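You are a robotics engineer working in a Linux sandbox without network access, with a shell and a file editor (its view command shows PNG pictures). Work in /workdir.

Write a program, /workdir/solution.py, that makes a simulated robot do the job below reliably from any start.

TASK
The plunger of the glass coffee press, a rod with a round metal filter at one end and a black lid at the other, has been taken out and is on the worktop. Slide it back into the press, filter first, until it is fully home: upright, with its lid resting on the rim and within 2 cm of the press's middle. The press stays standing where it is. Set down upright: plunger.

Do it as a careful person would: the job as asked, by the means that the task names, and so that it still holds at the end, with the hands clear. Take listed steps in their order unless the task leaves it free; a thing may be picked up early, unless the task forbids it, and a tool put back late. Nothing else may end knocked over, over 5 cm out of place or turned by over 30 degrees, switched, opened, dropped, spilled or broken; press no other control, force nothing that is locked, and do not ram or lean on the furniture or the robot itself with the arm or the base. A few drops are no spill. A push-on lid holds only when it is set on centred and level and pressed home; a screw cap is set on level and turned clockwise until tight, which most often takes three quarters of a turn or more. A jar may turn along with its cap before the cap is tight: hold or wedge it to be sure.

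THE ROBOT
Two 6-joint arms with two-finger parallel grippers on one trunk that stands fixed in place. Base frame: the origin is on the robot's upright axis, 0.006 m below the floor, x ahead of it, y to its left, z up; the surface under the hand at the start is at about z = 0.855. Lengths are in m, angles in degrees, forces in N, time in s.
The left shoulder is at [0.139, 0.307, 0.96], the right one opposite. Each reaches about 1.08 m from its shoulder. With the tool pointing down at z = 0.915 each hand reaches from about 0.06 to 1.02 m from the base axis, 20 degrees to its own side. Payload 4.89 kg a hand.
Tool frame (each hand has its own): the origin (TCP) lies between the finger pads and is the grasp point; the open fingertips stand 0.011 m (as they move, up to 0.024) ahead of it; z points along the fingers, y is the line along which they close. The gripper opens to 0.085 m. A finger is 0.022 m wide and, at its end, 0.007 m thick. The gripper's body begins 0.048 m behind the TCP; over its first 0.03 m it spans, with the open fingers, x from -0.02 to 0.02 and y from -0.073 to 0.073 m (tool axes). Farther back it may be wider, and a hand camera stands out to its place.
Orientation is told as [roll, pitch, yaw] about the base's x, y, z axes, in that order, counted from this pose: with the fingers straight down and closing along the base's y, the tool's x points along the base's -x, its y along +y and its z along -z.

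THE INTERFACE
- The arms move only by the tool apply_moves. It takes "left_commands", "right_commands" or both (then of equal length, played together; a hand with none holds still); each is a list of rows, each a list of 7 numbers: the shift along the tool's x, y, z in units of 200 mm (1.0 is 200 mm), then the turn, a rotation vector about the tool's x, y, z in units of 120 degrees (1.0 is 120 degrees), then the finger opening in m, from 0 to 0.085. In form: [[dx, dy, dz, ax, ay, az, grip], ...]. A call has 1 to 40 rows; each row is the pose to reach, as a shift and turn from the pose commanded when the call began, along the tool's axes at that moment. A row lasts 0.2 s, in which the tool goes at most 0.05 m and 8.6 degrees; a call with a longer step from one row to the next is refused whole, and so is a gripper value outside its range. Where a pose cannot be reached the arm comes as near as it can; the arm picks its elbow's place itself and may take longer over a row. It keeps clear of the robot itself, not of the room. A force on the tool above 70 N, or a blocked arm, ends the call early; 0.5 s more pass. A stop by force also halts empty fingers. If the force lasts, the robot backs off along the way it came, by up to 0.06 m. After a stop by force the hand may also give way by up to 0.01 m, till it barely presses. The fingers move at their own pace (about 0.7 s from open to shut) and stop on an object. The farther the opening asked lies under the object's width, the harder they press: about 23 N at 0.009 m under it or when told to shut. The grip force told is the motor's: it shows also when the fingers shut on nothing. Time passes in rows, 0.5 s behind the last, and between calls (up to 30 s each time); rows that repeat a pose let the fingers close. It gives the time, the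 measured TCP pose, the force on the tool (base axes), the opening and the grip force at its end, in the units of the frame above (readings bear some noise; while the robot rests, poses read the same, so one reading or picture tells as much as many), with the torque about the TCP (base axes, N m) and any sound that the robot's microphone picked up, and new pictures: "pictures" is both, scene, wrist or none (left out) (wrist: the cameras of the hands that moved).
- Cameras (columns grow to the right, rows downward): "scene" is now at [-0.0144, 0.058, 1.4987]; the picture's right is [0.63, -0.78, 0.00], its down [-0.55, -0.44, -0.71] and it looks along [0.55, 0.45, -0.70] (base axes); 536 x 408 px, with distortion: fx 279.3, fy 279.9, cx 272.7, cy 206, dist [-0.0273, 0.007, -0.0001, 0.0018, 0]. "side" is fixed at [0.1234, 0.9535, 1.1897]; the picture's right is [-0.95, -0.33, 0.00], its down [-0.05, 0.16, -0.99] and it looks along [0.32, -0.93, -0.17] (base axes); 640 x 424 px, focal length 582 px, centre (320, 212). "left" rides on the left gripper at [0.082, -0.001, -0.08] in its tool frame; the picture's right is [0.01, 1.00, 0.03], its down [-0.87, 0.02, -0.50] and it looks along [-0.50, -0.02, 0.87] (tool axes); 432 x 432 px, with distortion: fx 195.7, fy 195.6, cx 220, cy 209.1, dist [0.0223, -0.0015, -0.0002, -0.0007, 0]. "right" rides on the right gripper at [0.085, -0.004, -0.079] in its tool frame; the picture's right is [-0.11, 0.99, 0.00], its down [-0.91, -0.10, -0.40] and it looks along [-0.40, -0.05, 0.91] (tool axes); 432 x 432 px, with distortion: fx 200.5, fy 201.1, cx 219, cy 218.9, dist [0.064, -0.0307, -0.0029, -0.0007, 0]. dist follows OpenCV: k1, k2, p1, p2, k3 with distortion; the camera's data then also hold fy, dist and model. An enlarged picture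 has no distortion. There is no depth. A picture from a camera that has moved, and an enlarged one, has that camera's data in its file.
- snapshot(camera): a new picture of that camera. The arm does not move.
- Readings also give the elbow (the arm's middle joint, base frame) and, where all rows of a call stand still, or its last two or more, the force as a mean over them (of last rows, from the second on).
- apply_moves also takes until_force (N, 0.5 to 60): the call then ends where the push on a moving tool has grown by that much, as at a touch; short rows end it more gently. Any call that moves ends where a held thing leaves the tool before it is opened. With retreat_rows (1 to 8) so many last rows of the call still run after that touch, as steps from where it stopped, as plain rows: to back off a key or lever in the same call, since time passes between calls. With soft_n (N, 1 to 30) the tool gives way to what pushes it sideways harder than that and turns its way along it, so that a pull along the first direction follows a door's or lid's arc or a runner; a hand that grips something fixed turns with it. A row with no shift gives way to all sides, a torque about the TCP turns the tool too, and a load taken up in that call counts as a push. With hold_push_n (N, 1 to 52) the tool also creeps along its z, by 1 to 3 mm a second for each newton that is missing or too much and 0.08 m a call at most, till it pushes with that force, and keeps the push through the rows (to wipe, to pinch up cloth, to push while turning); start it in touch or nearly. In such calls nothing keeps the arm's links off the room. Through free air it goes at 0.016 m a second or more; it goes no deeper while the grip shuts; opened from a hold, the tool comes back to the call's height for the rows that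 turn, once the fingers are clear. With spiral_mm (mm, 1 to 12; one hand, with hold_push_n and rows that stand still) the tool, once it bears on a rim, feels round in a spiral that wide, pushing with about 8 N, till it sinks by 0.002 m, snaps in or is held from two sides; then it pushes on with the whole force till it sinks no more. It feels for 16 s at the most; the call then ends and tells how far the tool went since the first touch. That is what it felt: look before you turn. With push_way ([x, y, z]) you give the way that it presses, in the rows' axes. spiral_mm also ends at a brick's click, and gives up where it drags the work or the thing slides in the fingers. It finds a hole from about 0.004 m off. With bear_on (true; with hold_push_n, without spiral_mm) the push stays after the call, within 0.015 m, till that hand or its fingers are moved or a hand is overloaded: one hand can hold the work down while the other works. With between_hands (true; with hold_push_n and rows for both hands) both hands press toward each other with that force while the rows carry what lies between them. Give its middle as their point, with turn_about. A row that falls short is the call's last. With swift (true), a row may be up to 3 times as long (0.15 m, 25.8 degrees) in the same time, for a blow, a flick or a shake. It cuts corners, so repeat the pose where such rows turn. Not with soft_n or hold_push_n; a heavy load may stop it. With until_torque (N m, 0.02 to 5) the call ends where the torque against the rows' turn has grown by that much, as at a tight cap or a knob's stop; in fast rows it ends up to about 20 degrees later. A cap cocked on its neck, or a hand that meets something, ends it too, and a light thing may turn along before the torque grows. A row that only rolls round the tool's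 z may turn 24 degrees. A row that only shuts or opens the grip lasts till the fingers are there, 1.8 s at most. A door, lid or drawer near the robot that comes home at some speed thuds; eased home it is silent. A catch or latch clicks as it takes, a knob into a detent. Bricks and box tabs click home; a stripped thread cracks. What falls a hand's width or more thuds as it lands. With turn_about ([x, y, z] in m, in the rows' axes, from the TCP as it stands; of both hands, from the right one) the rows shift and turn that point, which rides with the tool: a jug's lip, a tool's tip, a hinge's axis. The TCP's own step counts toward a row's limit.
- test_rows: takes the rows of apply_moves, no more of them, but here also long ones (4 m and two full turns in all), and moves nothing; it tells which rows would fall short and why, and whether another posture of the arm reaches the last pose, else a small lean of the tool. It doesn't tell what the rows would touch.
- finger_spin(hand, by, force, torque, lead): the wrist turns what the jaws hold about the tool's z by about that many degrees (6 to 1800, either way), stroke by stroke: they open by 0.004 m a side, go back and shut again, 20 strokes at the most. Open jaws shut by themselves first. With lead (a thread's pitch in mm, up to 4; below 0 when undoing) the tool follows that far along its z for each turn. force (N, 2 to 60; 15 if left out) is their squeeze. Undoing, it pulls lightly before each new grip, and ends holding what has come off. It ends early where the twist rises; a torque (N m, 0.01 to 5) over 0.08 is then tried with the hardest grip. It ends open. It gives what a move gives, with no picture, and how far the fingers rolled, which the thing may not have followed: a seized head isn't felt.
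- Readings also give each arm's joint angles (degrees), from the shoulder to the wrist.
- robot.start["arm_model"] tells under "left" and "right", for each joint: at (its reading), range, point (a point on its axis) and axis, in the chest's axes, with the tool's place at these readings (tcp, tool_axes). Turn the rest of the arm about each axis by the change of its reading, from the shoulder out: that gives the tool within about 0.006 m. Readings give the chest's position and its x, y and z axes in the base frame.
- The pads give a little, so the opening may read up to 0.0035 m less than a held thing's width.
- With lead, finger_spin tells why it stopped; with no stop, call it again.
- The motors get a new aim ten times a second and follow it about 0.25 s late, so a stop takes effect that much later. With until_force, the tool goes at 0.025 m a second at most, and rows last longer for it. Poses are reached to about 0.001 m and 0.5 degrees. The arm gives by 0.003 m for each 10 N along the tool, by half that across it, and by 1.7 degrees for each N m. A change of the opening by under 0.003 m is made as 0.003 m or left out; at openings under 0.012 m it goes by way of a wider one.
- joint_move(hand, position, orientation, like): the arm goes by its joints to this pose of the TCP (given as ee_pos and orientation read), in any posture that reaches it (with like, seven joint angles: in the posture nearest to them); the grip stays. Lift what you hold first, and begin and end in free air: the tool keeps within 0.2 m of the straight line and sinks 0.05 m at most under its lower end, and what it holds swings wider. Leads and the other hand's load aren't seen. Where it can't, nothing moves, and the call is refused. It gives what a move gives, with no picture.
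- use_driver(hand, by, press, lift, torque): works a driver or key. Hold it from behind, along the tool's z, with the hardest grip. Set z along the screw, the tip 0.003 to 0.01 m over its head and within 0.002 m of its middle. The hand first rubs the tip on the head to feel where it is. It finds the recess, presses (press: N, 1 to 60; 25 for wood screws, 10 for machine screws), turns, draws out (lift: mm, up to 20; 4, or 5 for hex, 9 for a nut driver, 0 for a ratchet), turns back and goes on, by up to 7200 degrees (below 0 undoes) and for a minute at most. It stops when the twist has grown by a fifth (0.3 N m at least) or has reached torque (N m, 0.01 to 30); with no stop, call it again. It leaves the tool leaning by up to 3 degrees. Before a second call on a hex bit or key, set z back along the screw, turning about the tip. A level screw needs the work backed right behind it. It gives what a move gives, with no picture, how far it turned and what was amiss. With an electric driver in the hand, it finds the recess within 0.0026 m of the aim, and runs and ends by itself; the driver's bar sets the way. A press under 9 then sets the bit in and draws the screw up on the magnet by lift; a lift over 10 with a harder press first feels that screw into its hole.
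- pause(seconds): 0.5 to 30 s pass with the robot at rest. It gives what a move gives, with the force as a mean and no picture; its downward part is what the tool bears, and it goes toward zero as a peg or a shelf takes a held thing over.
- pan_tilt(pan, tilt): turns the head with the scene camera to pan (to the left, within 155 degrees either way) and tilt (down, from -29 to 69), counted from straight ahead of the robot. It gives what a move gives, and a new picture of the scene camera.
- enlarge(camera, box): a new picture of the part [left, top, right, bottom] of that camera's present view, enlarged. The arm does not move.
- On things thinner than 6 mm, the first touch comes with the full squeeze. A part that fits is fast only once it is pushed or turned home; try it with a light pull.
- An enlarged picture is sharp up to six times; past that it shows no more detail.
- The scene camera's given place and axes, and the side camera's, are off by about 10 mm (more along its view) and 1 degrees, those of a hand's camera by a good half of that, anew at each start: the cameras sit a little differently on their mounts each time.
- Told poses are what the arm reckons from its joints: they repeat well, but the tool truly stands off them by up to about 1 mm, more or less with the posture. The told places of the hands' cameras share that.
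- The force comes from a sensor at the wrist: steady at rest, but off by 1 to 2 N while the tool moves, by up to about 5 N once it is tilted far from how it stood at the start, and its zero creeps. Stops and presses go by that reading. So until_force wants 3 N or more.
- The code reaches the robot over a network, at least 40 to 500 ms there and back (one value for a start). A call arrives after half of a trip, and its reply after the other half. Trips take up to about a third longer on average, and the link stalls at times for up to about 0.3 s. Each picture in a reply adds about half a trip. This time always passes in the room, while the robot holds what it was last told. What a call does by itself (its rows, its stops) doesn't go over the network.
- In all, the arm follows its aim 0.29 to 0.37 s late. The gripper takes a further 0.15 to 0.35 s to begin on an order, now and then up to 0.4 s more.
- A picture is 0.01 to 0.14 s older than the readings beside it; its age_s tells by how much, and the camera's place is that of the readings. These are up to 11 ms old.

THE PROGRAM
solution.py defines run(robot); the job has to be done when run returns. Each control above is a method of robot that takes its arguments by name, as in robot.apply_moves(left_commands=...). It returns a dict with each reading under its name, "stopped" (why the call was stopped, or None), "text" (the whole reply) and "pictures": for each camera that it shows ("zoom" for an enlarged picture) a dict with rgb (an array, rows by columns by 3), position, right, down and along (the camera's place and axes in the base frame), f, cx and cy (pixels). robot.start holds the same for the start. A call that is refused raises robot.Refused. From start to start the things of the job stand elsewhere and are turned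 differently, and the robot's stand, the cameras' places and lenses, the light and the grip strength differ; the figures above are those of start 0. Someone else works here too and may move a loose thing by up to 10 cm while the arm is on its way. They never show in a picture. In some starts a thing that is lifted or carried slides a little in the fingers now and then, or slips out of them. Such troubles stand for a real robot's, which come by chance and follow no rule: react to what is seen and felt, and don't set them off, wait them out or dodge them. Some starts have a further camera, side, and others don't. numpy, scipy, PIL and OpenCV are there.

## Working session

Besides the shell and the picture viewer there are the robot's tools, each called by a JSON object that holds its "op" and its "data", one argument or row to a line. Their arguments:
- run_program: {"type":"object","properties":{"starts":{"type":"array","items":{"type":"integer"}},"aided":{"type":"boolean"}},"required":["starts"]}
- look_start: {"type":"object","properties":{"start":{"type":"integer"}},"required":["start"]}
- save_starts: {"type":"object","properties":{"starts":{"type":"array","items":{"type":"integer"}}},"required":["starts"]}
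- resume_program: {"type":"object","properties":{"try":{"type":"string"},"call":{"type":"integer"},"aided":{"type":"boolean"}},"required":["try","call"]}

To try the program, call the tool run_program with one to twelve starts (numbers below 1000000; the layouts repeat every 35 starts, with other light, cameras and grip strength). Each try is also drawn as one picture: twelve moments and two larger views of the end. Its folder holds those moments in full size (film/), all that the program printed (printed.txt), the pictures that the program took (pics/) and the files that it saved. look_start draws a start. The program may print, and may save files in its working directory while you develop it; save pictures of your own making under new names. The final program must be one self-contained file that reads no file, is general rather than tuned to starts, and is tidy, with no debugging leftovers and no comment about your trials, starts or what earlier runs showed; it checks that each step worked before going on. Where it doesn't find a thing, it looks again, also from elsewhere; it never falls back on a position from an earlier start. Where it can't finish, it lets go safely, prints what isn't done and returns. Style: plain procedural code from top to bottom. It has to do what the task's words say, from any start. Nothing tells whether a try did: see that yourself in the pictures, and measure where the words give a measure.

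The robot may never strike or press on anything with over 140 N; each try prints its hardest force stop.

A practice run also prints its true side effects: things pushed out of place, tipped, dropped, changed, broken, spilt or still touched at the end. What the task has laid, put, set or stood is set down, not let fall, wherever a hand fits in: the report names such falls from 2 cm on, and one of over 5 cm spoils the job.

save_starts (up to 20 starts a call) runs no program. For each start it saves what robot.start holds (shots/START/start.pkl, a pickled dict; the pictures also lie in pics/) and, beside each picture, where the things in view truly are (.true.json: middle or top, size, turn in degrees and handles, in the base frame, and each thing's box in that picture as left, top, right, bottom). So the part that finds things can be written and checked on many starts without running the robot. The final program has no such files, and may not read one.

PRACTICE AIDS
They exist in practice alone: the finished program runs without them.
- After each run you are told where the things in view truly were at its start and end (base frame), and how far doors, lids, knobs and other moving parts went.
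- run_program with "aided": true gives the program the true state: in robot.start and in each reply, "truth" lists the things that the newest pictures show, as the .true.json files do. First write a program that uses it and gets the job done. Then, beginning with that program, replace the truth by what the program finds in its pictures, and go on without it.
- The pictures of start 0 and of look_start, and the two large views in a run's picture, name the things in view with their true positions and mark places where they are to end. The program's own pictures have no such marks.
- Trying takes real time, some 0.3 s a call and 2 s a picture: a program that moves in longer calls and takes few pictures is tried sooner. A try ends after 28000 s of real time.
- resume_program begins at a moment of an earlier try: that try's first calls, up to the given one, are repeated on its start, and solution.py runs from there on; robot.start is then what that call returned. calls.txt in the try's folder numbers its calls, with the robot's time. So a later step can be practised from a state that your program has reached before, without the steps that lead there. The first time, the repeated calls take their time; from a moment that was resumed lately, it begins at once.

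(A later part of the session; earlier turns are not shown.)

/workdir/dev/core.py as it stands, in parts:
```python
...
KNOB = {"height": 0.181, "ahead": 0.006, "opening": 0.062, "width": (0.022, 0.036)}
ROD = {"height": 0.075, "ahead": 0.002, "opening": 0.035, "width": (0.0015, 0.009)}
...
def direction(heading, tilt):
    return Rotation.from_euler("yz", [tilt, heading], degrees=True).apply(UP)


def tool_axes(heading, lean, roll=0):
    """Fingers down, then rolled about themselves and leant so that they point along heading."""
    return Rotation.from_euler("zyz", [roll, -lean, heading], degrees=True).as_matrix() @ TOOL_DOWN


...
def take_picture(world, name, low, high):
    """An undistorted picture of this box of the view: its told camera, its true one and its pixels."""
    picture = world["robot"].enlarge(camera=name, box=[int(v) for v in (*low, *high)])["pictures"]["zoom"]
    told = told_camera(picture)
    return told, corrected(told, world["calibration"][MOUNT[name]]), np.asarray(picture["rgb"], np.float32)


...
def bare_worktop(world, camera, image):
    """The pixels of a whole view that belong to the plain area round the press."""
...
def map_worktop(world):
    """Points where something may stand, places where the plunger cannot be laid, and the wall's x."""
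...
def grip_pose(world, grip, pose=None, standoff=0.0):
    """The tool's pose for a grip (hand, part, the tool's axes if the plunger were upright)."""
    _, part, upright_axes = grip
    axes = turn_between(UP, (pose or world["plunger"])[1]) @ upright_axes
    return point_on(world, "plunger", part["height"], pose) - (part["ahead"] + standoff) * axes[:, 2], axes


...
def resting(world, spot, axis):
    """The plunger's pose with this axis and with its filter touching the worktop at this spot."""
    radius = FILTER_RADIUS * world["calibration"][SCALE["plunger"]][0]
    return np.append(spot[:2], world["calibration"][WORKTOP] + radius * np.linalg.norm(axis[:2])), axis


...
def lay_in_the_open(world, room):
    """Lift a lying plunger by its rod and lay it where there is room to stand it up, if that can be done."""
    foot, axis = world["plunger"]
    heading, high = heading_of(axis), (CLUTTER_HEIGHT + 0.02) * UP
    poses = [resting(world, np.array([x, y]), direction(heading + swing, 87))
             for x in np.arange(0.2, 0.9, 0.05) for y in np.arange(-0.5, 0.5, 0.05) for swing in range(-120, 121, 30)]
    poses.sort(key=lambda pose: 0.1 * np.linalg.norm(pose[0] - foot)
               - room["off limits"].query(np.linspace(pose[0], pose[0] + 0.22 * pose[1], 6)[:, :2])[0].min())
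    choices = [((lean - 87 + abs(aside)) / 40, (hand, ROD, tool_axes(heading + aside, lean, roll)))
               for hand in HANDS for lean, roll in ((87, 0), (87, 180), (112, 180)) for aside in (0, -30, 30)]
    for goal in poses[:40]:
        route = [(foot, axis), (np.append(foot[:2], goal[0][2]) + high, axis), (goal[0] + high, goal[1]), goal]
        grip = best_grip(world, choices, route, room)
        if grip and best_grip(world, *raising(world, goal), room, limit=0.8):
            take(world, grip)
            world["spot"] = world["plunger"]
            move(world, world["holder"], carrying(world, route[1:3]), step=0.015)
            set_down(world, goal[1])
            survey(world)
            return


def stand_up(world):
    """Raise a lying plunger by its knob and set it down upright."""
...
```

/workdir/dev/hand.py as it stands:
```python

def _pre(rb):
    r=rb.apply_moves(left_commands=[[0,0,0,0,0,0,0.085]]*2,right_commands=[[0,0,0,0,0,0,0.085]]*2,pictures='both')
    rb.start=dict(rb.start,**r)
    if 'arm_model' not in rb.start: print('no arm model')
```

```bash
cd /workdir/dev && python - <<'E'
s=open('core.py').read()
old=s[s.index('    choices = [((lean - 87 + abs(aside)) / 40'):s.index('    for goal in poses[:40]:')]
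new='''    holds = [(ROD, 87, 0), (ROD, 87, 180), (ROD, 112, 180), (ROD, 65, 0), (KNOB, 62, 0), (KNOB, 62, 180)]
    choices = [((abs(lean - 87) + abs(aside)) / 40, (hand, part, tool_axes(heading + aside, lean, roll)))
               for hand in HANDS for part, lean, roll in holds for aside in (0, -30, 30)]
'''
s=s.replace(old,new).replace('Lift a lying plunger by its rod and lay it','Lift a lying plunger and lay it')
open('core.py','w').write(s)
E
cat > tlie2.py <<'E'
"""offline: plungers lying at the wall; what does the planner do?"""
import pickle,sys,time,numpy as np,importlib
from multiprocessing import Pool
C=importlib.import_module(sys.argv[1])
class Stop(Exception): pass
def tk(world,grip): raise Stop(grip,sys._getframe(1).f_code.co_name)
C.take=tk
def do(s):
    d=pickle.load(open(f'/workdir/runs/013_start{s}/views.pkl','rb'))
    class R:
        start=d['start']
        def test_rows(**k): return {'text':''}
        def enlarge(camera,box): return {'pictures':{'zoom':d['pics'][camera]}}
    ob={(t['name'],tuple(t['centre'])):t for t in d['truth'] if t.get('centre') and t.get('size') and t['centre'][2]>0.85 and 'cap' not in t['name'] and 'lid' not in t['name']}.values()
    w=dict(d['world'],robot=R);wall=C.map_worktop(w)['wall']-0.035;y0=(w['plunger'][0][1]+w['press'][0][1])/2
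    out=[];tm=0
    for hd in range(-180,180,45):
        w=dict(d['world'],robot=R);w['failed grips']=[];a=C.direction(hd,86.6)
        x=wall-max(0.04*abs(a[1]),0.145*a[0]+0.045*abs(a[1]),0.19*a[0])-0.005
        for dy in sorted(np.arange(-0.35,0.35,0.02),key=abs):
            f=C.resting(w,np.array([x,y0+dy]),a)[0]
            if min(np.linalg.norm((f+h*a-t['centre'])[:2])-min(t['size'][:2])/2-r for t in ob for h,r in((0,.04),(.07,.03),(0.14,0.05),(0.18,0.03)))>0.01: break
        else: out.append('   --  ');continue
        w['plunger']=f,a;t0=time.process_time()
        try: C.stand_up(w)
        except Stop as e:
            g=e.args[0]
            if not g: out.append('  NONE ')
            else:
                p,ax=C.grip_pose(w,g);sp=[(p+ax@np.array(o),r) for o,r in(((0,0,0),.012),((0,.03,0),.012),((0,-.03,0),.012),((0,.045,-.06),.022),((0,-.045,-.06),.022),((0,0,-.11),.04),((0,0,-.17),.045),((0,0,-.24),.06),((.085,0,-.09),.025))]
                cl=min(np.hypot(max(np.linalg.norm((q-t['centre'])[:2])-min(t['size'][:2])/2,0),max(q[2]-t['centre'][2]-t['size'][2]/2-.02,0))-r for t in ob for q,r in sp)
                cl=min(cl,min(wall-q[0]-r for q,r in sp))
                out.append('%s%s%s%4d'%(e.args[1][0],'K' if g[1] is C.KNOB else 'R',g[0][0],cl*1000))
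        tm=max(tm,time.process_time()-t0)
    return '%2d wall %.2f '%(s,wall)+' '.join(out)+' t%.0f'%tm
with Pool(2) as p: print('\n'.join(p.map(do,[1,2,3,8,9,10,18,20,22,27,29,31],1)))
E
export OMP_NUM_THREADS=1 OPENBLAS_NUM_THREADS=1; nproc; time python tlie2.py core_v5
```

```text
1
 1 wall 1.26   NONE    NONE    NONE    NONE    NONE    NONE    NONE    NONE  t10
 2 wall 0.76   NONE  lRl  28 lRl  12 lRr  41 lRr  34 lRr  33 lRl  12 lRr  53 t20
 3 wall 0.83   NONE  lRr  25 lRr  12 lRr  30 lRr  28 lRl -14 lRl -25 lRr  36 t17
 8 wall 0.76   NONE  lRr  26 lRr  12 lRr   0 lRr  34   NONE  sKl  13 lRl  23 t42
 9 wall 0.80   NONE  lRr -15 lRl  12 lRr -10 lRr  19 lRr -15 lRr   9    --   t23
10 wall 1.10   NONE    NONE    NONE    NONE    NONE    NONE    NONE    NONE  t13
18 wall 0.82   NONE  lRr  20 lRr  12 lRl  35 lRr  -6 lRl  12 lRl  12 lRr -13 t19
20 wall 0.79   NONE  lRl  13 lRl  12 lRl  27 lRr  26 lRr  29 lRr -40 lRr  29 t19
22 wall 0.77   NONE  lRr -37 lRr -35 lRl  11 lRr   0 lRr -22 lRr -15 lRl -45 t21
27 wall 0.83   NONE  lRl  56 lRl  12 lRl  34 lRr  32 lRr   6 lRr   6 lRr  35 t23
29 wall 0.83   NONE  lRl -24 lRr  12 lRr  -2 lRr   7 lRr -18 lRl -12 lRl -35 t20
31 wall 0.82   NONE     --   lRl   1 lRl -20 lRl   6 lRl  20 lRr  -1 lRl  47 t32
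real	9m38.178s
user	16m22.971s
sys	0m1.010s
```

```bash
cd /workdir/dev && export OMP_NUM_THREADS=1 OPENBLAS_NUM_THREADS=1; time python tlie2.py core
```

```text
Still running in the background as job /tmp/bash_jobs.1000/086389032d12 (pid 7766).
```

```bash
cat /tmp/bash_jobs.1000/086389032d12/stdout; cd /workdir/dev; cat > tmap.py <<'E'
import pickle,sys,numpy as np,core as C,cv2
from PIL import Image
ss=[int(a) for a in sys.argv[1:]]
W=Image.new('RGB',(1400,432*len(ss)))
for i,s in enumerate(ss):
    d=pickle.load(open(f'/workdir/runs/013_start{s}/views.pkl','rb'))
    class R:
        start=d['start']
        def enlarge(camera,box): return {'pictures':{'zoom':d['pics'][camera]}}
    w=dict(d['world'],robot=R);x=0
    for n in C.CAMERAS:
        _,cam,im=C.take_picture(w,n,(0,0),(1,1));m=C.bare_worktop(w,cam,im)
        o=np.uint8(im).copy();cs,_=cv2.findContours(m,cv2.RETR_LIST,cv2.CHAIN_APPROX_NONE);cv2.drawContours(o,cs,-1,(255,0,0),1)
        W.paste(Image.fromarray(o),(x,432*i));x+=o.shape[1]
W.save('/workdir/pics/a.png')
E
python tmap.py 1 10
```

```text
 1 wall 1.26   NONE    NONE    NONE    NONE    NONE    NONE    NONE    NONE  t19
 2 wall 0.76 lRr  12 lRl  28 lKr  14 lRr  41 lRr  34 lRr  33 lRl  12 lKr -45 t13
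 3 wall 0.83 lKr -39 lKr  76 lRr  12 lRr  30 lRr  28 lRl -14 lRl -25 lRr  36 t13
 8 wall 0.76 lKr   0 lRr  26 lRr  12 lRr   0 lRr  34   NONE  lKl  14 lKl  71 t52
 9 wall 0.80 lRr   8 lKr  29 lRl  12 lRr -10 lRr  19 lRr -15 lRr   9    --   t5
10 wall 1.10 lKl -39 lKr   1   NONE    NONE    NONE    NONE    NONE  lKl -16 t21
18 wall 0.82 lKr  28 lKr 125 lRr  12 lRl  35 lRr  -6 lRl  12 lRl  12 lKr   6 t17
20 wall 0.79 lKr  13 lKr -13 lRl  12 lRl  27 lRr  26 lRr  29 lRr -40 lRr  29 t10
22 wall 0.77 lKr  34 lKr  83 lKr  14 lRl  11 lRr   0 lRr -22 lRr -15 lKl  67 t10
27 wall 0.83 lRr  10 lKr  98 lRr  12 lRl  34 lRr  32 lRr   6 lRr   6 lRr  35 t32
29 wall 0.83 lRr   3 lKr  47 lKr  14 lRr  -2 lRr   7 lRr -18 lRl -12 lKl  63 t37
31 wall 0.82 lKl  28    --   lRl -22 lRl -20 lRl   6 lRl  20 lRr  -1 lRl  47 t41
```

View /workdir/pics/a.png

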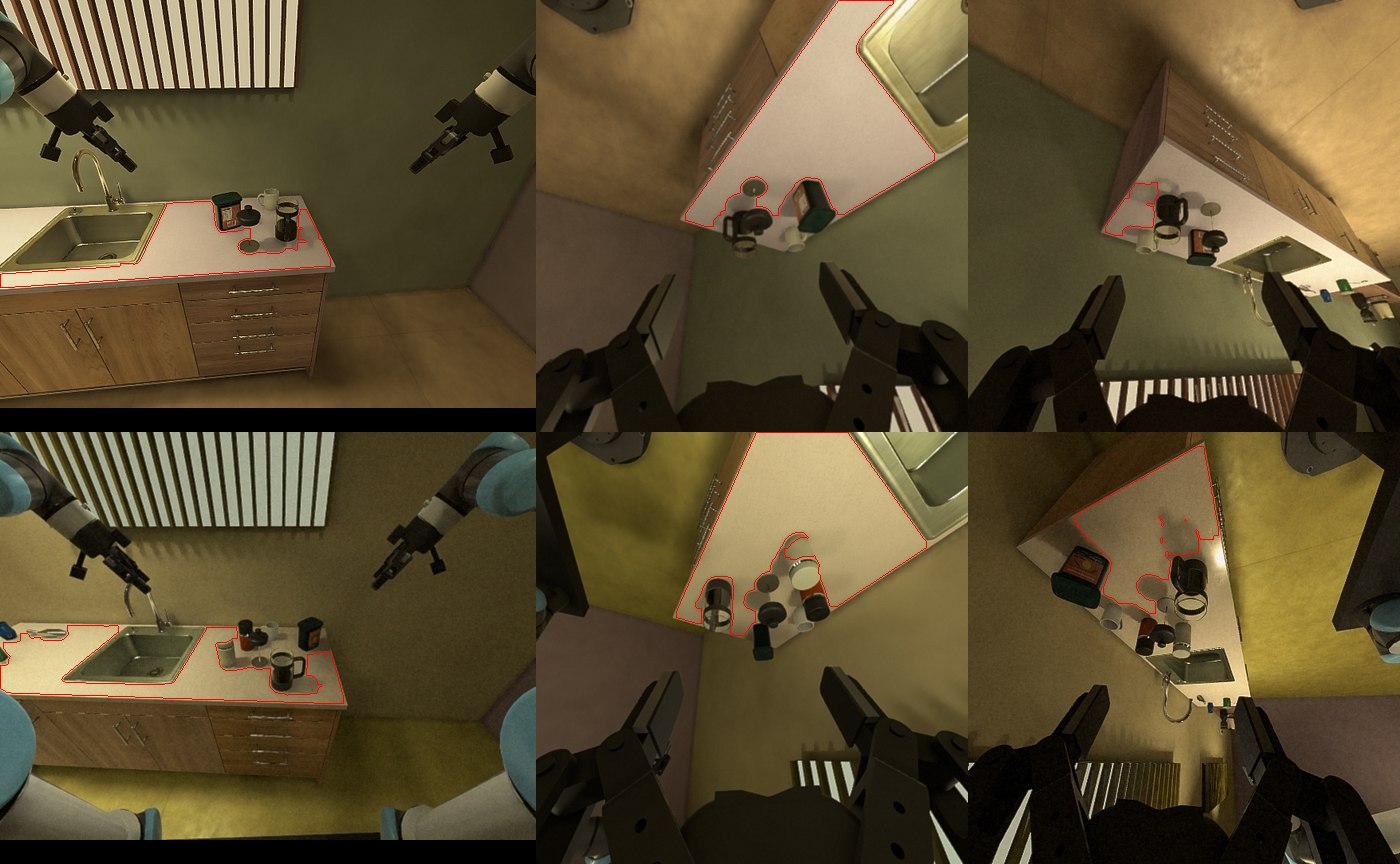

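```bash
cd /workdir/dev && cat core.py wrap.py hand.py > ../solution.py
```

```text
(no output)
```

{"op": "resume_program", "data": {
  "try": "025_start5029",
  "call": 56,
  "aided": true
}}

```text
start 5029: the program ran to its end; ended at 279 s after 152 calls; force stops 0; side effects: none; picture: runs/028_start5029/film.png
truly, at the start (base frame, m): plunger middle [0.537, 0.366, 0.961], turned 81.0 degrees; press top [0.618, 0.052, 0.877], turned 109.0 degrees; coffee press middle [0.61, 0.076, 0.947], turned 109.0 degrees; canister lid middle [0.721, -0.157, 1.004], turned 150.0 degrees; tap spout middle [0.708, 0.671, 1.122], turned to 0.0 degrees (shut 0.0, open 60.0); cocoa canister middle [0.721, -0.157, 0.936], turned 150.0 degrees; mug middle [0.739, 0.165, 0.909], turned 92.0 degrees; top brewing unit drawer middle [0.514, -0.021, 0.75], slid to 0.0 (shut 0.0, open 0.448); tap lever middle [0.783, 0.616, 0.934], turned to 0.0 degrees (shut 0.0, open 40.0)
truly, at the end (base frame, m): plunger middle [0.619, 0.044, 0.982], turned 53.0 degrees; canister lid middle [0.721, -0.157, 1.004], turned 150.0 degrees
truly, parts that move: tap spout turns from 0 (shut) to 60 (open) degrees: 0 at the start, 0 to 0 on the way, 0 at the end; top brewing unit drawer slides from 0 (shut) to 448 (open) mm: 0 at the start, 0 to 0 on the way, 0 at the end; tap lever turns from 0 (shut) to 40 (open) degrees: 0 at the start, 0 to 0 on the way, 0 at the end; second brewing unit drawer slides from 0 (shut) to 448 (open) mm: 0 at the start, 0 to 0 on the way, 0 at the end
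Done: the plunger is home, with its lid on the rim of the press.
```

```bash
cd /workdir && cat runs/028*/dev.txt | cut -c1-190
```

```text
   mv 77.3 left 2 [0.5496, 0.4, 1.335] [0.2, -30.0, -63.2] F [-0.6, 0.7, 0.5] w 0.0851 0.0   []
> search press
 see 4 press s:0.85 l:0.78 r:0.67 3 ok at [0.6202 0.049  0.8593] tilt 0.0 [1.019 1.019 1.022 1.016 0.859]
> search plunger
 see 11 plunger s:X s:X s:X s:0.68 l:0.86 r:0.92 3 ok at [0.8266 0.3135 0.8951] tilt 86.2 ERR foot [ 8.1  7.4 -8.3] top [ 8.4  6.5 -6.9] [1.023 1.011 1.025 1.016 0.86 ]
> watch
   mv 90.9 left 2 [0.5497, 0.4, 1.3291] [0.1, -30.0, -61.4] F [-0.9, 0.4, 0.6] w 0.0851 0.1   []
   mv 92.2 right 2 [0.5502, -0.2105, 1.3301] [0.2, -30.3, 70.5] F [0.5, -1.8, 1.8] w 0.0851 0.1   []
 see 14 press s:0.85 l:0.78 r:0.67 3 ok at [0.6251 0.049  0.8595] tilt 0.0 [1.023 1.01  1.025 1.016 0.86 ]
 see 17 plunger s:0.72 l:0.86 r:0.88 3 REJECT  [1.023 1.01  1.025 1.016 0.86 ]
 see 17 plunger  2 ok at [0.8258 0.3131 0.8953] tilt 86.3 ERR foot [ 7.3  7.  -8.2] top [ 7.6  6.1 -6.9] [1.024 1.01  1.025 1.015 0.86 ]
> stand_up
> lay_in_the_open
   mv 106.6 left 34 [0.7244, 0.2876, 1.1892] [0.1, 21.2, -165.7] F [0.4, 0.7, 0.5] w 0.0353 0.0   []
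   mv 115.4 left 40 [0.7235, 0.2869, 0.9916] [0.2, 21.3, -165.6] F [0.5, 0.3, 1.3] w 0.0353 0.0   []
   mv 116.7 left 3 [0.7234, 0.2867, 0.9767] [0.2, 21.3, -165.6] F [0.4, 1.1, 0.7] w 0.0353 0.1   []
 see 23 plunger s:0.52 l:X r:0.85 2 ok at [0.8257 0.3132 0.8951] tilt 86.2 ERR foot [ 7.2  7.1 -8.4] top [ 7.5  6.1 -6.9] [1.023 1.009 1.025 1.015 0.86 ]
   mv 123.1 left 21 [0.7515, 0.295, 0.9022] [-0.4, 21.3, -165.8] F [0.6, 0.0, 0.9] w 0.0353 0.0   []
 see 26 plunger s:X l:X r:0.77 1 ok at [0.8257 0.3136 0.895 ] tilt 86.2 ERR foot [ 7.3  7.5 -8.5] top [ 7.7  6.1 -7.1] [1.023 1.009 1.025 1.015 0.86 ]
   mv 126.2 left 2 [0.7514, 0.295, 0.9024] [-0.4, 21.3, -165.8] F [0.8, 0.4, 1.1] w 0.0049 42.9   []
   mv 134.5 left 38 [0.496, 0.1955, 1.1778] [-2.8, 21.8, -136.7] F [1.2, 0.3, -0.9] w 0.0049 42.6   []
> set_down
 see 29 plunger s:0.70 l:X r:0.75 2 ok at [0.5502 0.2505 1.1733] tilt 86.7 ERR foot [ 5.2  6.6 -6.3] top [ 5.5  6.5 -4.3] [1.023 1.009 1.025 1.015 0.86 ]
   mv 136.8 left 1 [0.4961, 0.1968, 1.1775] [-2.5, 22.3, -137.0] F [0.8, 0.2, -1.3] w 0.0049 43.0   []
   mv 145.5 left 40 [0.4964, 0.1952, 0.9788] [-2.5, 22.3, -137.1] F [0.7, 0.2, -0.9] w 0.0049 42.8   []
   mv 148.1 left 9 [0.4959, 0.1973, 0.9353] [-2.5, 22.3, -137.1] F [0.5, 0.6, -0.8] w 0.0049 43.6   []
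   mv 153.5 left 34 [0.4955, 0.197, 0.9036] [-2.5, 22.3, -137.1] F [0.2, 0.2, -0.7] w 0.0049 42.7 stopped in row 24 (left hand): the force on the tool changed by as much as was a  []
> let_go left
   mv 155.0 left 2 [0.4955, 0.197, 0.9036] [-2.5, 22.3, -137.1] F [0.0, 0.3, 0.7] w 0.0347 0.0   []
   mv 156.6 left 4 [0.4953, 0.1969, 0.9534] [-2.5, 22.3, -137.1] F [0.6, 0.2, -0.2] w 0.0347 0.1   []
> watch
   mv 161.4 left 19 [0.4996, 0.4015, 1.3302] [-0.1, -30.0, -75.6] F [-0.7, 0.1, 0.6] w 0.0347 0.1   []
   mv 163.2 right 4 [0.4678, -0.2107, 1.3302] [-0.4, -30.0, 75.6] F [1.2, -1.8, 1.2] w 0.0851 0.1   []
 see 32 press s:0.86 l:0.78 r:0.77 3 ok at [0.622  0.0466 0.8628] tilt 0.0 ERR foot [ 2.8  2.5 -3.2] top [ 2.8  2.5 -3.2] [1.019 1.005 1.021 1.011 0.863]
 see 35 plunger s:0.78 l:0.71 r:0.87 3 ok at [0.5441 0.2518 0.8993] tilt 86.5 ERR foot [ 0.6  3.5 -4.3] top [ 0.8  3.4 -3.4] [1.02  1.002 1.021 1.009 0.863]
   mv 174.4 left 32 [0.3765, 0.0877, 1.1936] [0.3, 38.7, -135.6] F [0.6, 0.6, 0.7] w 0.0619 0.0   []
   mv 183.1 left 40 [0.375, 0.0885, 0.998] [0.1, 38.2, -135.7] F [0.2, -0.1, 1.0] w 0.0619 0.1   []
   mv 184.7 left 4 [0.3754, 0.0875, 0.9775] [0.1, 38.2, -135.7] F [0.9, -0.5, 1.2] w 0.0619 0.0   []
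 see 38 plunger s:X l:0.70 r:0.89 2 ok at [0.5432 0.2471 0.9027] tilt 86.3 ERR foot [-0.2 -1.2 -0.9] top [ 0.1 -1.4  0.5] [1.015 0.998 1.017 1.005 0.867]
   mv 190.7 left 20 [0.4124, 0.119, 0.9197] [-0.4, 38.4, -136.5] F [0.1, 0.5, 0.6] w 0.0619 0.0   []
 see 41 plunger s:X l:0.46 r:0.72 2 ok at [0.5434 0.2473 0.9024] tilt 86.3 ERR foot [-0.1 -1.  -1.2] top [ 0.3 -1.3  0.2] [1.016 0.999 1.017 1.005 0.867]
   mv 193.8 left 2 [0.4124, 0.1189, 0.9196] [-0.4, 38.4, -136.5] F [0.4, 0.3, 0.7] w 0.029 45.5   []
   mv 198.8 left 21 [0.4966, 0.2065, 1.0559] [1.2, -47.6, -136.9] F [-2.1, -1.3, -1.2] w 0.029 45.7   []
> set_down
 see 44 plunger s:0.77 l:0.55 r:0.57 3 ok at [0.4843 0.1971 0.8724] tilt 3.4 ERR foot [-0.3 -0.6  0.7] top [ 0.3 -1.2  0.7] [1.016 0.998 1.017 1.006 0.868]
   mv 201.4 left 3 [0.4877, 0.2011, 1.056] [2.0, -44.4, -137.5] F [-0.8, -1.1, -1.6] w 0.029 45.6   []
   mv 203.3 left 34 [0.4875, 0.2009, 1.0506] [2.0, -44.5, -137.6] F [-1.3, -1.2, 0.6] w 0.029 45.3 stopped in row 6 (left hand): the force on the tool changed by as much as was as  []
> let_go left
   mv 205.1 left 2 [0.4875, 0.2009, 1.0506] [2.0, -44.5, -137.6] F [-1.2, -1.3, 0.2] w 0.0616 0.0   []
   mv 206.6 left 4 [0.4873, 0.2012, 1.1004] [2.0, -44.4, -137.6] F [-1.7, -0.9, -0.3] w 0.0616 0.2   []
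> watch
   mv 210.9 left 16 [0.5004, 0.3999, 1.3379] [-0.1, -30.1, -81.9] F [-0.4, 0.3, -0.1] w 0.0616 0.1   []
   mv 212.4 right 3 [0.4328, -0.2139, 1.3374] [-0.3, -30.0, 74.6] F [0.9, -1.7, 1.2] w 0.0851 0.2   []
 see 47 press s:0.85 l:0.77 r:0.78 3 ok at [0.6189 0.0434 0.8675] tilt 0.0 ERR foot [-0.3 -0.7  1.5] top [-0.3 -0.7  1.5] [1.015 0.998 1.017 1.005 0.867]
 see 50 plunger s:0.81 l:0.86 r:0.86 3 ok at [0.4833 0.1973 0.8668] tilt 0.1 ERR foot [-0.7 -0.7  1.3] top [-0.6 -0.5  1.3] [1.016 0.998 1.017 1.006 0.867]
> pick_up
   mv 220.8 left 20 [0.4527, 0.2166, 1.1968] [-0.1, -24.7, -31.1] F [0.3, 0.5, 0.5] w 0.0616 0.1   []
   mv 224.6 left 15 [0.4532, 0.2167, 1.1255] [0.2, -25.1, -31.3] F [0.2, 1.1, 0.9] w 0.0616 0.1   []
 see 53 plunger s:0.79 l:0.85 r:0.80 3 ok at [0.4836 0.1972 0.8666] tilt 0.0 ERR foot [-0.4 -0.8  1.1] top [-0.3 -0.6  1.1] [1.016 0.998 1.017 1.006 0.867]
   mv 230.9 left 21 [0.481, 0.1976, 1.0531] [0.2, -25.1, -31.8] F [0.1, 0.8, 0.5] w 0.0616 0.1   []
 see 56 plunger s:0.79 l:0.78 r:0.72 3 ok at [0.4835 0.1973 0.8667] tilt 0.1 ERR foot [-0.5 -0.7  1.2] top [-0.6 -0.5  1.2] [1.016 0.998 1.017 1.005 0.867]
   mv 234.2 left 2 [0.481, 0.1976, 1.0532] [0.0, -25.0, -31.7] F [0.4, 1.2, 1.3] w 0.029 45.7   []
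   mv 237.7 left 14 [0.4812, 0.1986, 1.2507] [0.0, -25.0, -31.7] F [-0.2, 0.9, -1.4] w 0.029 45.8   []
> enter_press
   mv 240.9 left 12 [0.6168, 0.0438, 1.2513] [-0.3, -25.2, -31.5] F [0.1, 1.2, -1.1] w 0.029 45.8   []
 see 59 press s:0.80 l:0.64 r:0.77 3 ok at [0.6188 0.043  0.8674] tilt 0.0 ERR foot [-0.3 -1.1  1.4] top [-0.3 -1.1  1.4] [1.016 0.998 1.017 1.006 0.867]
 see 62 plunger s:0.76 l:0.76 r:0.80 3 ok at [0.6225 0.0471 1.0647] tilt 1.9 ERR foot [-1.8  0.   1.1] top [-0.5 -1.6  1.1] [1.016 0.998 1.017 1.006 0.867]
   mv 244.4 left 2 [0.6186, 0.0437, 1.2361] [-2.1, -24.3, -30.8] F [0.1, 0.5, -0.9] w 0.029 46.0   []
 see 65 press s:0.81 l:0.71 r:0.74 3 ok at [0.6189 0.043  0.8673] tilt 0.0 ERR foot [-0.3 -1.1  1.3] top [-0.3 -1.1  1.3] [1.016 0.998 1.017 1.006 0.867]
 see 68 plunger s:0.78 l:0.76 r:0.84 3 ok at [0.6189 0.0439 1.0495] tilt 0.2 ERR foot [-1.1 -1.1  1. ] top [-1.1 -1.8  1. ] [1.016 0.998 1.017 1.006 0.867]
   mv 248.3 left 4 [0.6181, 0.0421, 1.2244] [-2.1, -24.3, -30.8] F [0.3, 1.3, -0.6] w 0.029 46.1   []
   mv 251.7 left 13 [0.6181, 0.0421, 1.1986] [-2.1, -24.3, -30.8] F [0.2, 0.2, -1.0] w 0.029 45.4   []
 see 71 plunger s:0.79 l:0.73 r:0.82 3 ok at [0.6197 0.043  1.0118] tilt 0.6 ERR foot [ 0.7 -0.   1.3] top [-0.7 -1.2  1.3] [1.016 0.998 1.017 1.006 0.867]
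> push_home
   mv 257.1 left 18 [0.6186, 0.0435, 1.11] [-2.1, -24.3, -30.8] F [0.7, 0.8, -0.2] w 0.029 46.1   []
 see 74 press s:0.80 l:0.74 r:0.72 3 ok at [0.619  0.0431 0.8672] tilt 0.0 ERR foot [-0.2 -1.1  1.2] top [-0.2 -1.1  1.2] [1.016 0.998 1.017 1.006 0.867]
 see 77 plunger s:0.73 l:0.55 r:0.73 3 ok at [0.6199 0.0447 0.9231] tilt 0.7 ERR foot [-0.1 -0.3  1.6] top [-1.2 -2.3  1.6] [1.016 0.998 1.017 1.006 0.867]
   mv 260.1 left 1 [0.6186, 0.0435, 1.11] [-2.1, -24.3, -30.8] F [0.6, 1.0, -0.3] w 0.029 45.6   []
   mv 266.1 left 29 [0.6183, 0.0425, 1.0746] [-2.1, -24.4, -30.8] F [0.2, 0.8, 1.4] w 0.029 46.0 stopped in row 27 (left hand): the force on the tool changed by as much as was a  []
 see 80 press s:0.77 l:0.75 r:0.71 3 ok at [0.619  0.0431 0.8672] tilt 0.0 ERR foot [-0.2 -1.1  1.2] top [-0.2 -1.1  1.2] [1.016 0.998 1.017 1.006 0.867]
 see 83 plunger s:0.65 l:0.65 r:0.57 3 ok at [0.6188 0.0418 0.8877] tilt 0.2 ERR foot [-0.2 -1.2  1.2] top [ 0.1 -0.5  1.2] [1.016 0.998 1.018 1.006 0.867]
> let_go left
   mv 269.6 left 2 [0.6179, 0.0438, 1.0744] [-2.2, -24.4, -30.8] F [0.1, 0.5, 0.8] w 0.0619 0.0   []
   mv 271.1 left 4 [0.6183, 0.0436, 1.1243] [-2.2, -24.3, -30.8] F [0.3, 0.7, 0.3] w 0.0619 0.1   []
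> watch
   mv 274.6 left 13 [0.4981, 0.3023, 1.3376] [0.3, -30.2, -71.4] F [-0.4, 0.4, 0.1] w 0.0619 0.0   []
   mv 276.1 right 3 [0.499, -0.2183, 1.337] [-0.1, -29.9, 71.7] F [0.2, -1.6, 1.3] w 0.0851 0.2   []
 see 86 press s:0.77 l:0.78 r:0.71 3 ok at [0.6191 0.0433 0.8672] tilt 0.0 ERR foot [-0.1 -0.8  1.2] top [-0.1 -0.8  1.2] [1.016 0.998 1.017 1.006 0.867]
 see 89 plunger s:0.80 l:0.81 r:0.81 3 ok at [0.6184 0.0424 0.8881] tilt 0.2 ERR foot [-0.6 -1.6  1.6] top [-0.2 -0.9  1.6] [1.016 0.998 1.017 1.006 0.867]
cpu 24.284373005
```

```bash
cd /workdir/dev && cat core.py wrap.py hand.py | sed 's/(ROD, 65, 0), //' > ../solution.py; grep -n "holds =" ../solution.py
```

```text
817:    holds = [(ROD, 87, 0), (ROD, 87, 180), (ROD, 112, 180), (KNOB, 62, 0), (KNOB, 62, 180)]
```

{"op": "resume_program", "data": {
  "try": "025_start5029",
  "call": 56,
  "aided": true
}}

```text
start 5029: the program ran to its end; ended at 328 s after 187 calls; force stops 0; side effects: none; picture: runs/029_start5029/film.png
truly, at the start (base frame, m): plunger middle [0.537, 0.366, 0.961], turned 81.0 degrees; press top [0.618, 0.052, 0.877], turned 109.0 degrees; coffee press middle [0.61, 0.076, 0.947], turned 109.0 degrees; canister lid middle [0.721, -0.157, 1.004], turned 150.0 degrees; tap spout middle [0.708, 0.671, 1.122], turned to 0.0 degrees (shut 0.0, open 60.0); cocoa canister middle [0.721, -0.157, 0.936], turned 150.0 degrees; mug middle [0.739, 0.165, 0.909], turned 92.0 degrees; top brewing unit drawer middle [0.514, -0.021, 0.75], slid to 0.0 (shut 0.0, open 0.448); tap lever middle [0.783, 0.616, 0.934], turned to 0.0 degrees (shut 0.0, open 40.0)
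truly, at the end (base frame, m): plunger middle [0.62, 0.044, 0.982], turned 53.0 degrees; canister lid middle [0.721, -0.157, 1.004], turned 150.0 degrees
truly, parts that move: tap spout turns from 0 (shut) to 60 (open) degrees: 0 at the start, 0 to 0 on the way, 0 at the end; top brewing unit drawer slides from 0 (shut) to 448 (open) mm: 0 at the start, 0 to 0 on the way, 0 at the end; tap lever turns from 0 (shut) to 40 (open) degrees: 0 at the start, 0 to 0 on the way, 0 at the end; second brewing unit drawer slides from 0 (shut) to 448 (open) mm: 0 at the start, 0 to 0 on the way, 0 at the end
Setback: the plunger slipped out of the fingers.
Done: the plunger is home, with its lid on the rim of the press.
```

```bash
cd /workdir && cp dev/core.py solution.py; cat runs/029*/dev.txt | cut -c1-190 | sed -n 11,36p
```

```text
> stand_up
> lay_in_the_open
   mv 107.8 left 34 [0.6156, 0.2593, 1.1902] [0.1, 24.2, -165.4] F [0.0, 0.9, 0.8] w 0.0623 0.0   []
   mv 116.5 left 40 [0.6152, 0.2605, 0.9904] [0.1, 24.2, -165.9] F [0.5, 0.5, 1.1] w 0.0623 0.0   []
   mv 117.5 left 1 [0.6138, 0.2605, 0.9854] [0.1, 24.2, -165.9] F [0.2, 0.5, 0.8] w 0.0623 0.1   []
 see 23 plunger s:X l:0.47 r:0.88 2 ok at [0.8199 0.3041 0.9002] tilt 86.2 ERR foot [ 1.4 -2.  -3.3] top [ 1.6 -2.6 -1.8] [1.013 0.999 1.015 1.005 0.865]
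   mv 123.6 left 20 [0.6437, 0.259, 0.9181] [0.1, 24.2, -165.4] F [0.4, 0.8, 1.3] w 0.0623 0.0   []
 see 25 plunger s:X l:- r:0.73 1 ok at [0.8199 0.3044 0.9002] tilt 86.2 ERR foot [ 1.4 -1.7 -3.3] top [ 1.7 -2.6 -1.9] [1.013 0.999 1.015 1.005 0.865]
   mv 126.2 left 2 [0.6436, 0.259, 0.9181] [0.1, 24.2, -165.4] F [0.5, 0.5, 1.4] w 0.0287 45.9   []
   mv 127.6 left 38 [0.6452, 0.2606, 0.976] [0.1, 24.2, -165.4] F [0.4, 0.6, 0.8] w 0.0 32.9 stopped in row 5 (left hand): the held thing left the tool; the commanded pose i  []
SETBACK lay_in_the_open the plunger slipped out of the fingers
SETBACK stand_up the plunger slipped out of the fingers
> watch
   mv 133.4 left 24 [0.5493, 0.4, 1.3353] [0.0, -30.3, -61.8] F [-0.1, 0.1, -0.1] w 0.0 32.7   []
   mv 134.9 right 2 [0.5499, -0.2107, 1.3353] [-0.1, -29.9, 70.6] F [0.9, -1.7, 0.8] w 0.0851 0.0   []
 see 28 press s:0.86 l:0.77 r:0.70 3 ok at [0.6203 0.0435 0.8653] tilt 0.0 ERR foot [ 1.1 -0.7 -0.7] top [ 1.1 -0.7 -0.7] [1.013 0.999 1.015 1.004 0.865]
> search plunger
 see 38 plunger s:X l:X r:X s:X s:X s:X s:0.72 l:0.85 r:0.84 3 ok at [0.8186 0.309  0.8996] tilt 86.3 ERR foot [ 0.9 -2.2 -2.9] top [ 1.1 -2.5 -1.7] [1.013 0.999 1.015 1.004 0.865]
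> stand_up
> lay_in_the_open
   mv 156.0 left 17 [0.6123, 0.2499, 1.1951] [0.5, -24.3, 16.3] F [0.4, 0.7, 0.9] w 0.0619 0.0   []
   mv 164.8 left 40 [0.6115, 0.2484, 0.9997] [-0.2, -24.3, 16.0] F [0.2, 0.8, 0.7] w 0.0619 0.0   []
   mv 165.9 left 2 [0.6111, 0.2493, 0.9885] [-0.2, -24.3, 16.0] F [0.2, 0.5, 0.8] w 0.0619 0.0   []
 see 44 plunger s:X l:0.72 r:0.84 2 ok at [0.8172 0.3105 0.9013] tilt 86.4 ERR foot [-0.4 -0.7 -1.2] top [-0.1 -1.5 -0.3] [1.012 0.998 1.014 1.004 0.867]
   mv 172.2 left 21 [0.6411, 0.2591, 0.9185] [0.4, -24.3, 16.2] F [0.2, 0.6, 0.8] w 0.0619 0.0   []
 see 47 plunger s:X l:0.63 r:0.77 2 ok at [0.8174 0.3107 0.9015] tilt 86.4 ERR foot [-0.3 -0.5 -1.1] top [ 0.1 -1.5 -0.1] [1.013 0.999 1.015 1.005 0.867]
```

```bash
cd /workdir && cat runs/029*/dev.txt | cut -c1-190 | sed -n 37,56p
```

```text
   mv 175.2 left 2 [0.641, 0.2591, 0.9186] [0.4, -24.3, 16.2] F [0.5, 0.7, 1.0] w 0.029 45.8   []
   mv 183.3 left 37 [0.4219, 0.1181, 1.1906] [2.3, -25.0, 44.8] F [1.1, -0.2, -0.8] w 0.0297 46.3   []
> set_down
 see 50 plunger s:0.66 l:X r:0.71 2 ok at [0.5443 0.2482 1.1248] tilt 74.6 ERR foot [ 0.3 -1.1 -0.2] top [-0.5 -0.1  0.5] [1.014 0.999 1.016 1.005 0.868]
   mv 187.2 left 9 [0.4135, 0.1121, 1.1506] [2.2, -37.6, 44.9] F [0.8, 0.1, -0.4] w 0.0297 45.3   []
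   mv 195.5 left 38 [0.4133, 0.1119, 0.9627] [2.3, -37.6, 44.8] F [0.4, -0.1, -0.6] w 0.0297 45.9   []
   mv 201.2 left 34 [0.4136, 0.1117, 0.9298] [2.2, -37.7, 44.8] F [0.5, 0.3, 1.8] w 0.0297 45.5 stopped in row 25 (left hand): the force on the tool changed by as much as was a  []
> let_go left
   mv 203.0 left 2 [0.4137, 0.1117, 0.9299] [2.6, -37.3, 44.6] F [0.9, 0.2, 0.8] w 0.0619 0.0   []
   mv 204.5 left 4 [0.4127, 0.1118, 0.98] [2.6, -37.3, 44.6] F [0.8, 0.2, 0.4] w 0.0619 0.1   []
> watch
   mv 210.7 left 25 [0.4998, 0.4002, 1.3379] [0.3, -30.2, -77.3] F [-0.7, 0.4, 0.3] w 0.0619 0.0   []
   mv 212.4 right 4 [0.462, -0.2165, 1.337] [-0.2, -30.1, 75.6] F [0.6, -1.9, 0.8] w 0.0851 0.1   []
 see 53 press s:0.86 l:0.77 r:0.79 3 ok at [0.619  0.0437 0.8673] tilt 0.0 ERR foot [-0.2 -0.5  1.3] top [-0.2 -0.5  1.3] [1.014 0.999 1.016 1.005 0.867]
 see 56 plunger s:0.65 l:0.77 r:0.84 3 ok at [0.5421 0.2481 0.9036] tilt 86.5 ERR foot [-0.7 -1.   1.1] top [-0.5 -1.1  1.7] [1.016 0.999 1.018 1.006 0.868]
   mv 223.4 left 32 [0.3817, 0.0786, 1.1973] [-0.5, 38.8, -133.8] F [0.9, -0.3, 1.2] w 0.0619 0.1   []
   mv 232.2 left 40 [0.3804, 0.0773, 1.0013] [0.0, 38.4, -133.3] F [0.9, 0.0, 1.1] w 0.0619 0.0   []
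   mv 233.8 left 4 [0.3813, 0.0778, 0.9818] [0.0, 38.4, -133.3] F [0.6, -0.1, 1.2] w 0.0619 0.1   []
 see 59 plunger s:X l:0.83 r:0.89 2 ok at [0.5423 0.248  0.9024] tilt 86.4 ERR foot [-0.5 -1.  -0.1] top [-0.2 -1.2  0.8] [1.016 0.999 1.018 1.005 0.867]
   mv 240.0 left 21 [0.416, 0.1146, 0.9184] [0.1, 38.4, -133.8] F [1.0, -0.2, 1.1] w 0.0619 0.0   []
```

View /workdir/runs/029_start5029/film.png

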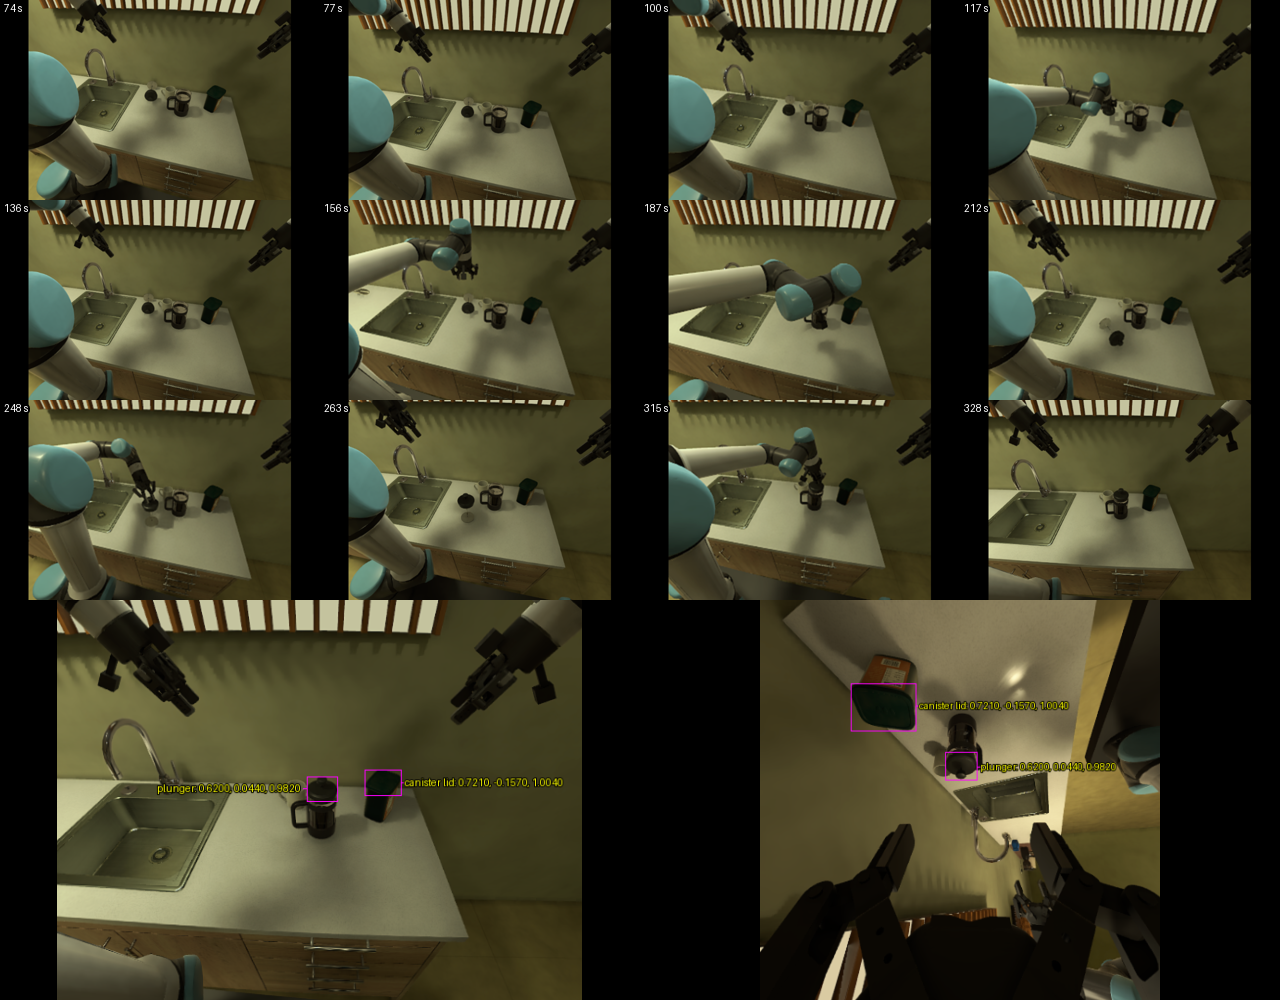

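```bash
cd /workdir/dev && python - <<'E'
s=open('core.py').read()
old=s[s.index('    holds = [(ROD, 87, 0)'):s.index('    for goal in poses[:40]:')]
new='''    holds = [(0, ROD, 87, 0), (0, ROD, 87, 180), (0.6, ROD, 112, 180), (0.6, ROD, 65, 0),
             (2, KNOB, 62, 0), (2, KNOB, 62, 180)]  # held by its knob, it droops
    choices = [(dislike + abs(aside) / 40, (hand, part, tool_axes(heading + aside, lean, roll)))
               for hand in HANDS for dislike, part, lean, roll in holds for aside in (0, -30, 30)]
'''
open('core.py','w').write(s.replace(old,new))
E
cp core.py core_v6.py; cp core.py ../solution.py; diff core_v5.py core.py; awk 'length>120' core.py; python -c "import ast;ast.parse(open('/workdir/solution.py').read())"; md5sum ../solution.py
```

```text
810c810
<     """Lift a lying plunger by its rod and lay it where there is room to stand it up, if that can be done."""
---
>     """Lift a lying plunger and lay it where there is room to stand it up, if that can be done."""
817,818c817,820
<     choices = [((lean - 87 + abs(aside)) / 40, (hand, ROD, tool_axes(heading + aside, lean, roll)))
<                for hand in HANDS for lean, roll in ((87, 0), (87, 180), (112, 180)) for aside in (0, -30, 30)]
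---
>     holds = [(0, ROD, 87, 0), (0, ROD, 87, 180), (0.6, ROD, 112, 180), (0.6, ROD, 65, 0),
>              (2, KNOB, 62, 0), (2, KNOB, 62, 180)]  # held by its knob, it droops
>     choices = [(dislike + abs(aside) / 40, (hand, part, tool_axes(heading + aside, lean, roll)))
>                for hand in HANDS for dislike, part, lean, roll in holds for aside in (0, -30, 30)]
f68f3767fae22ce117cc718e8bfb0e99  ../solution.py
```

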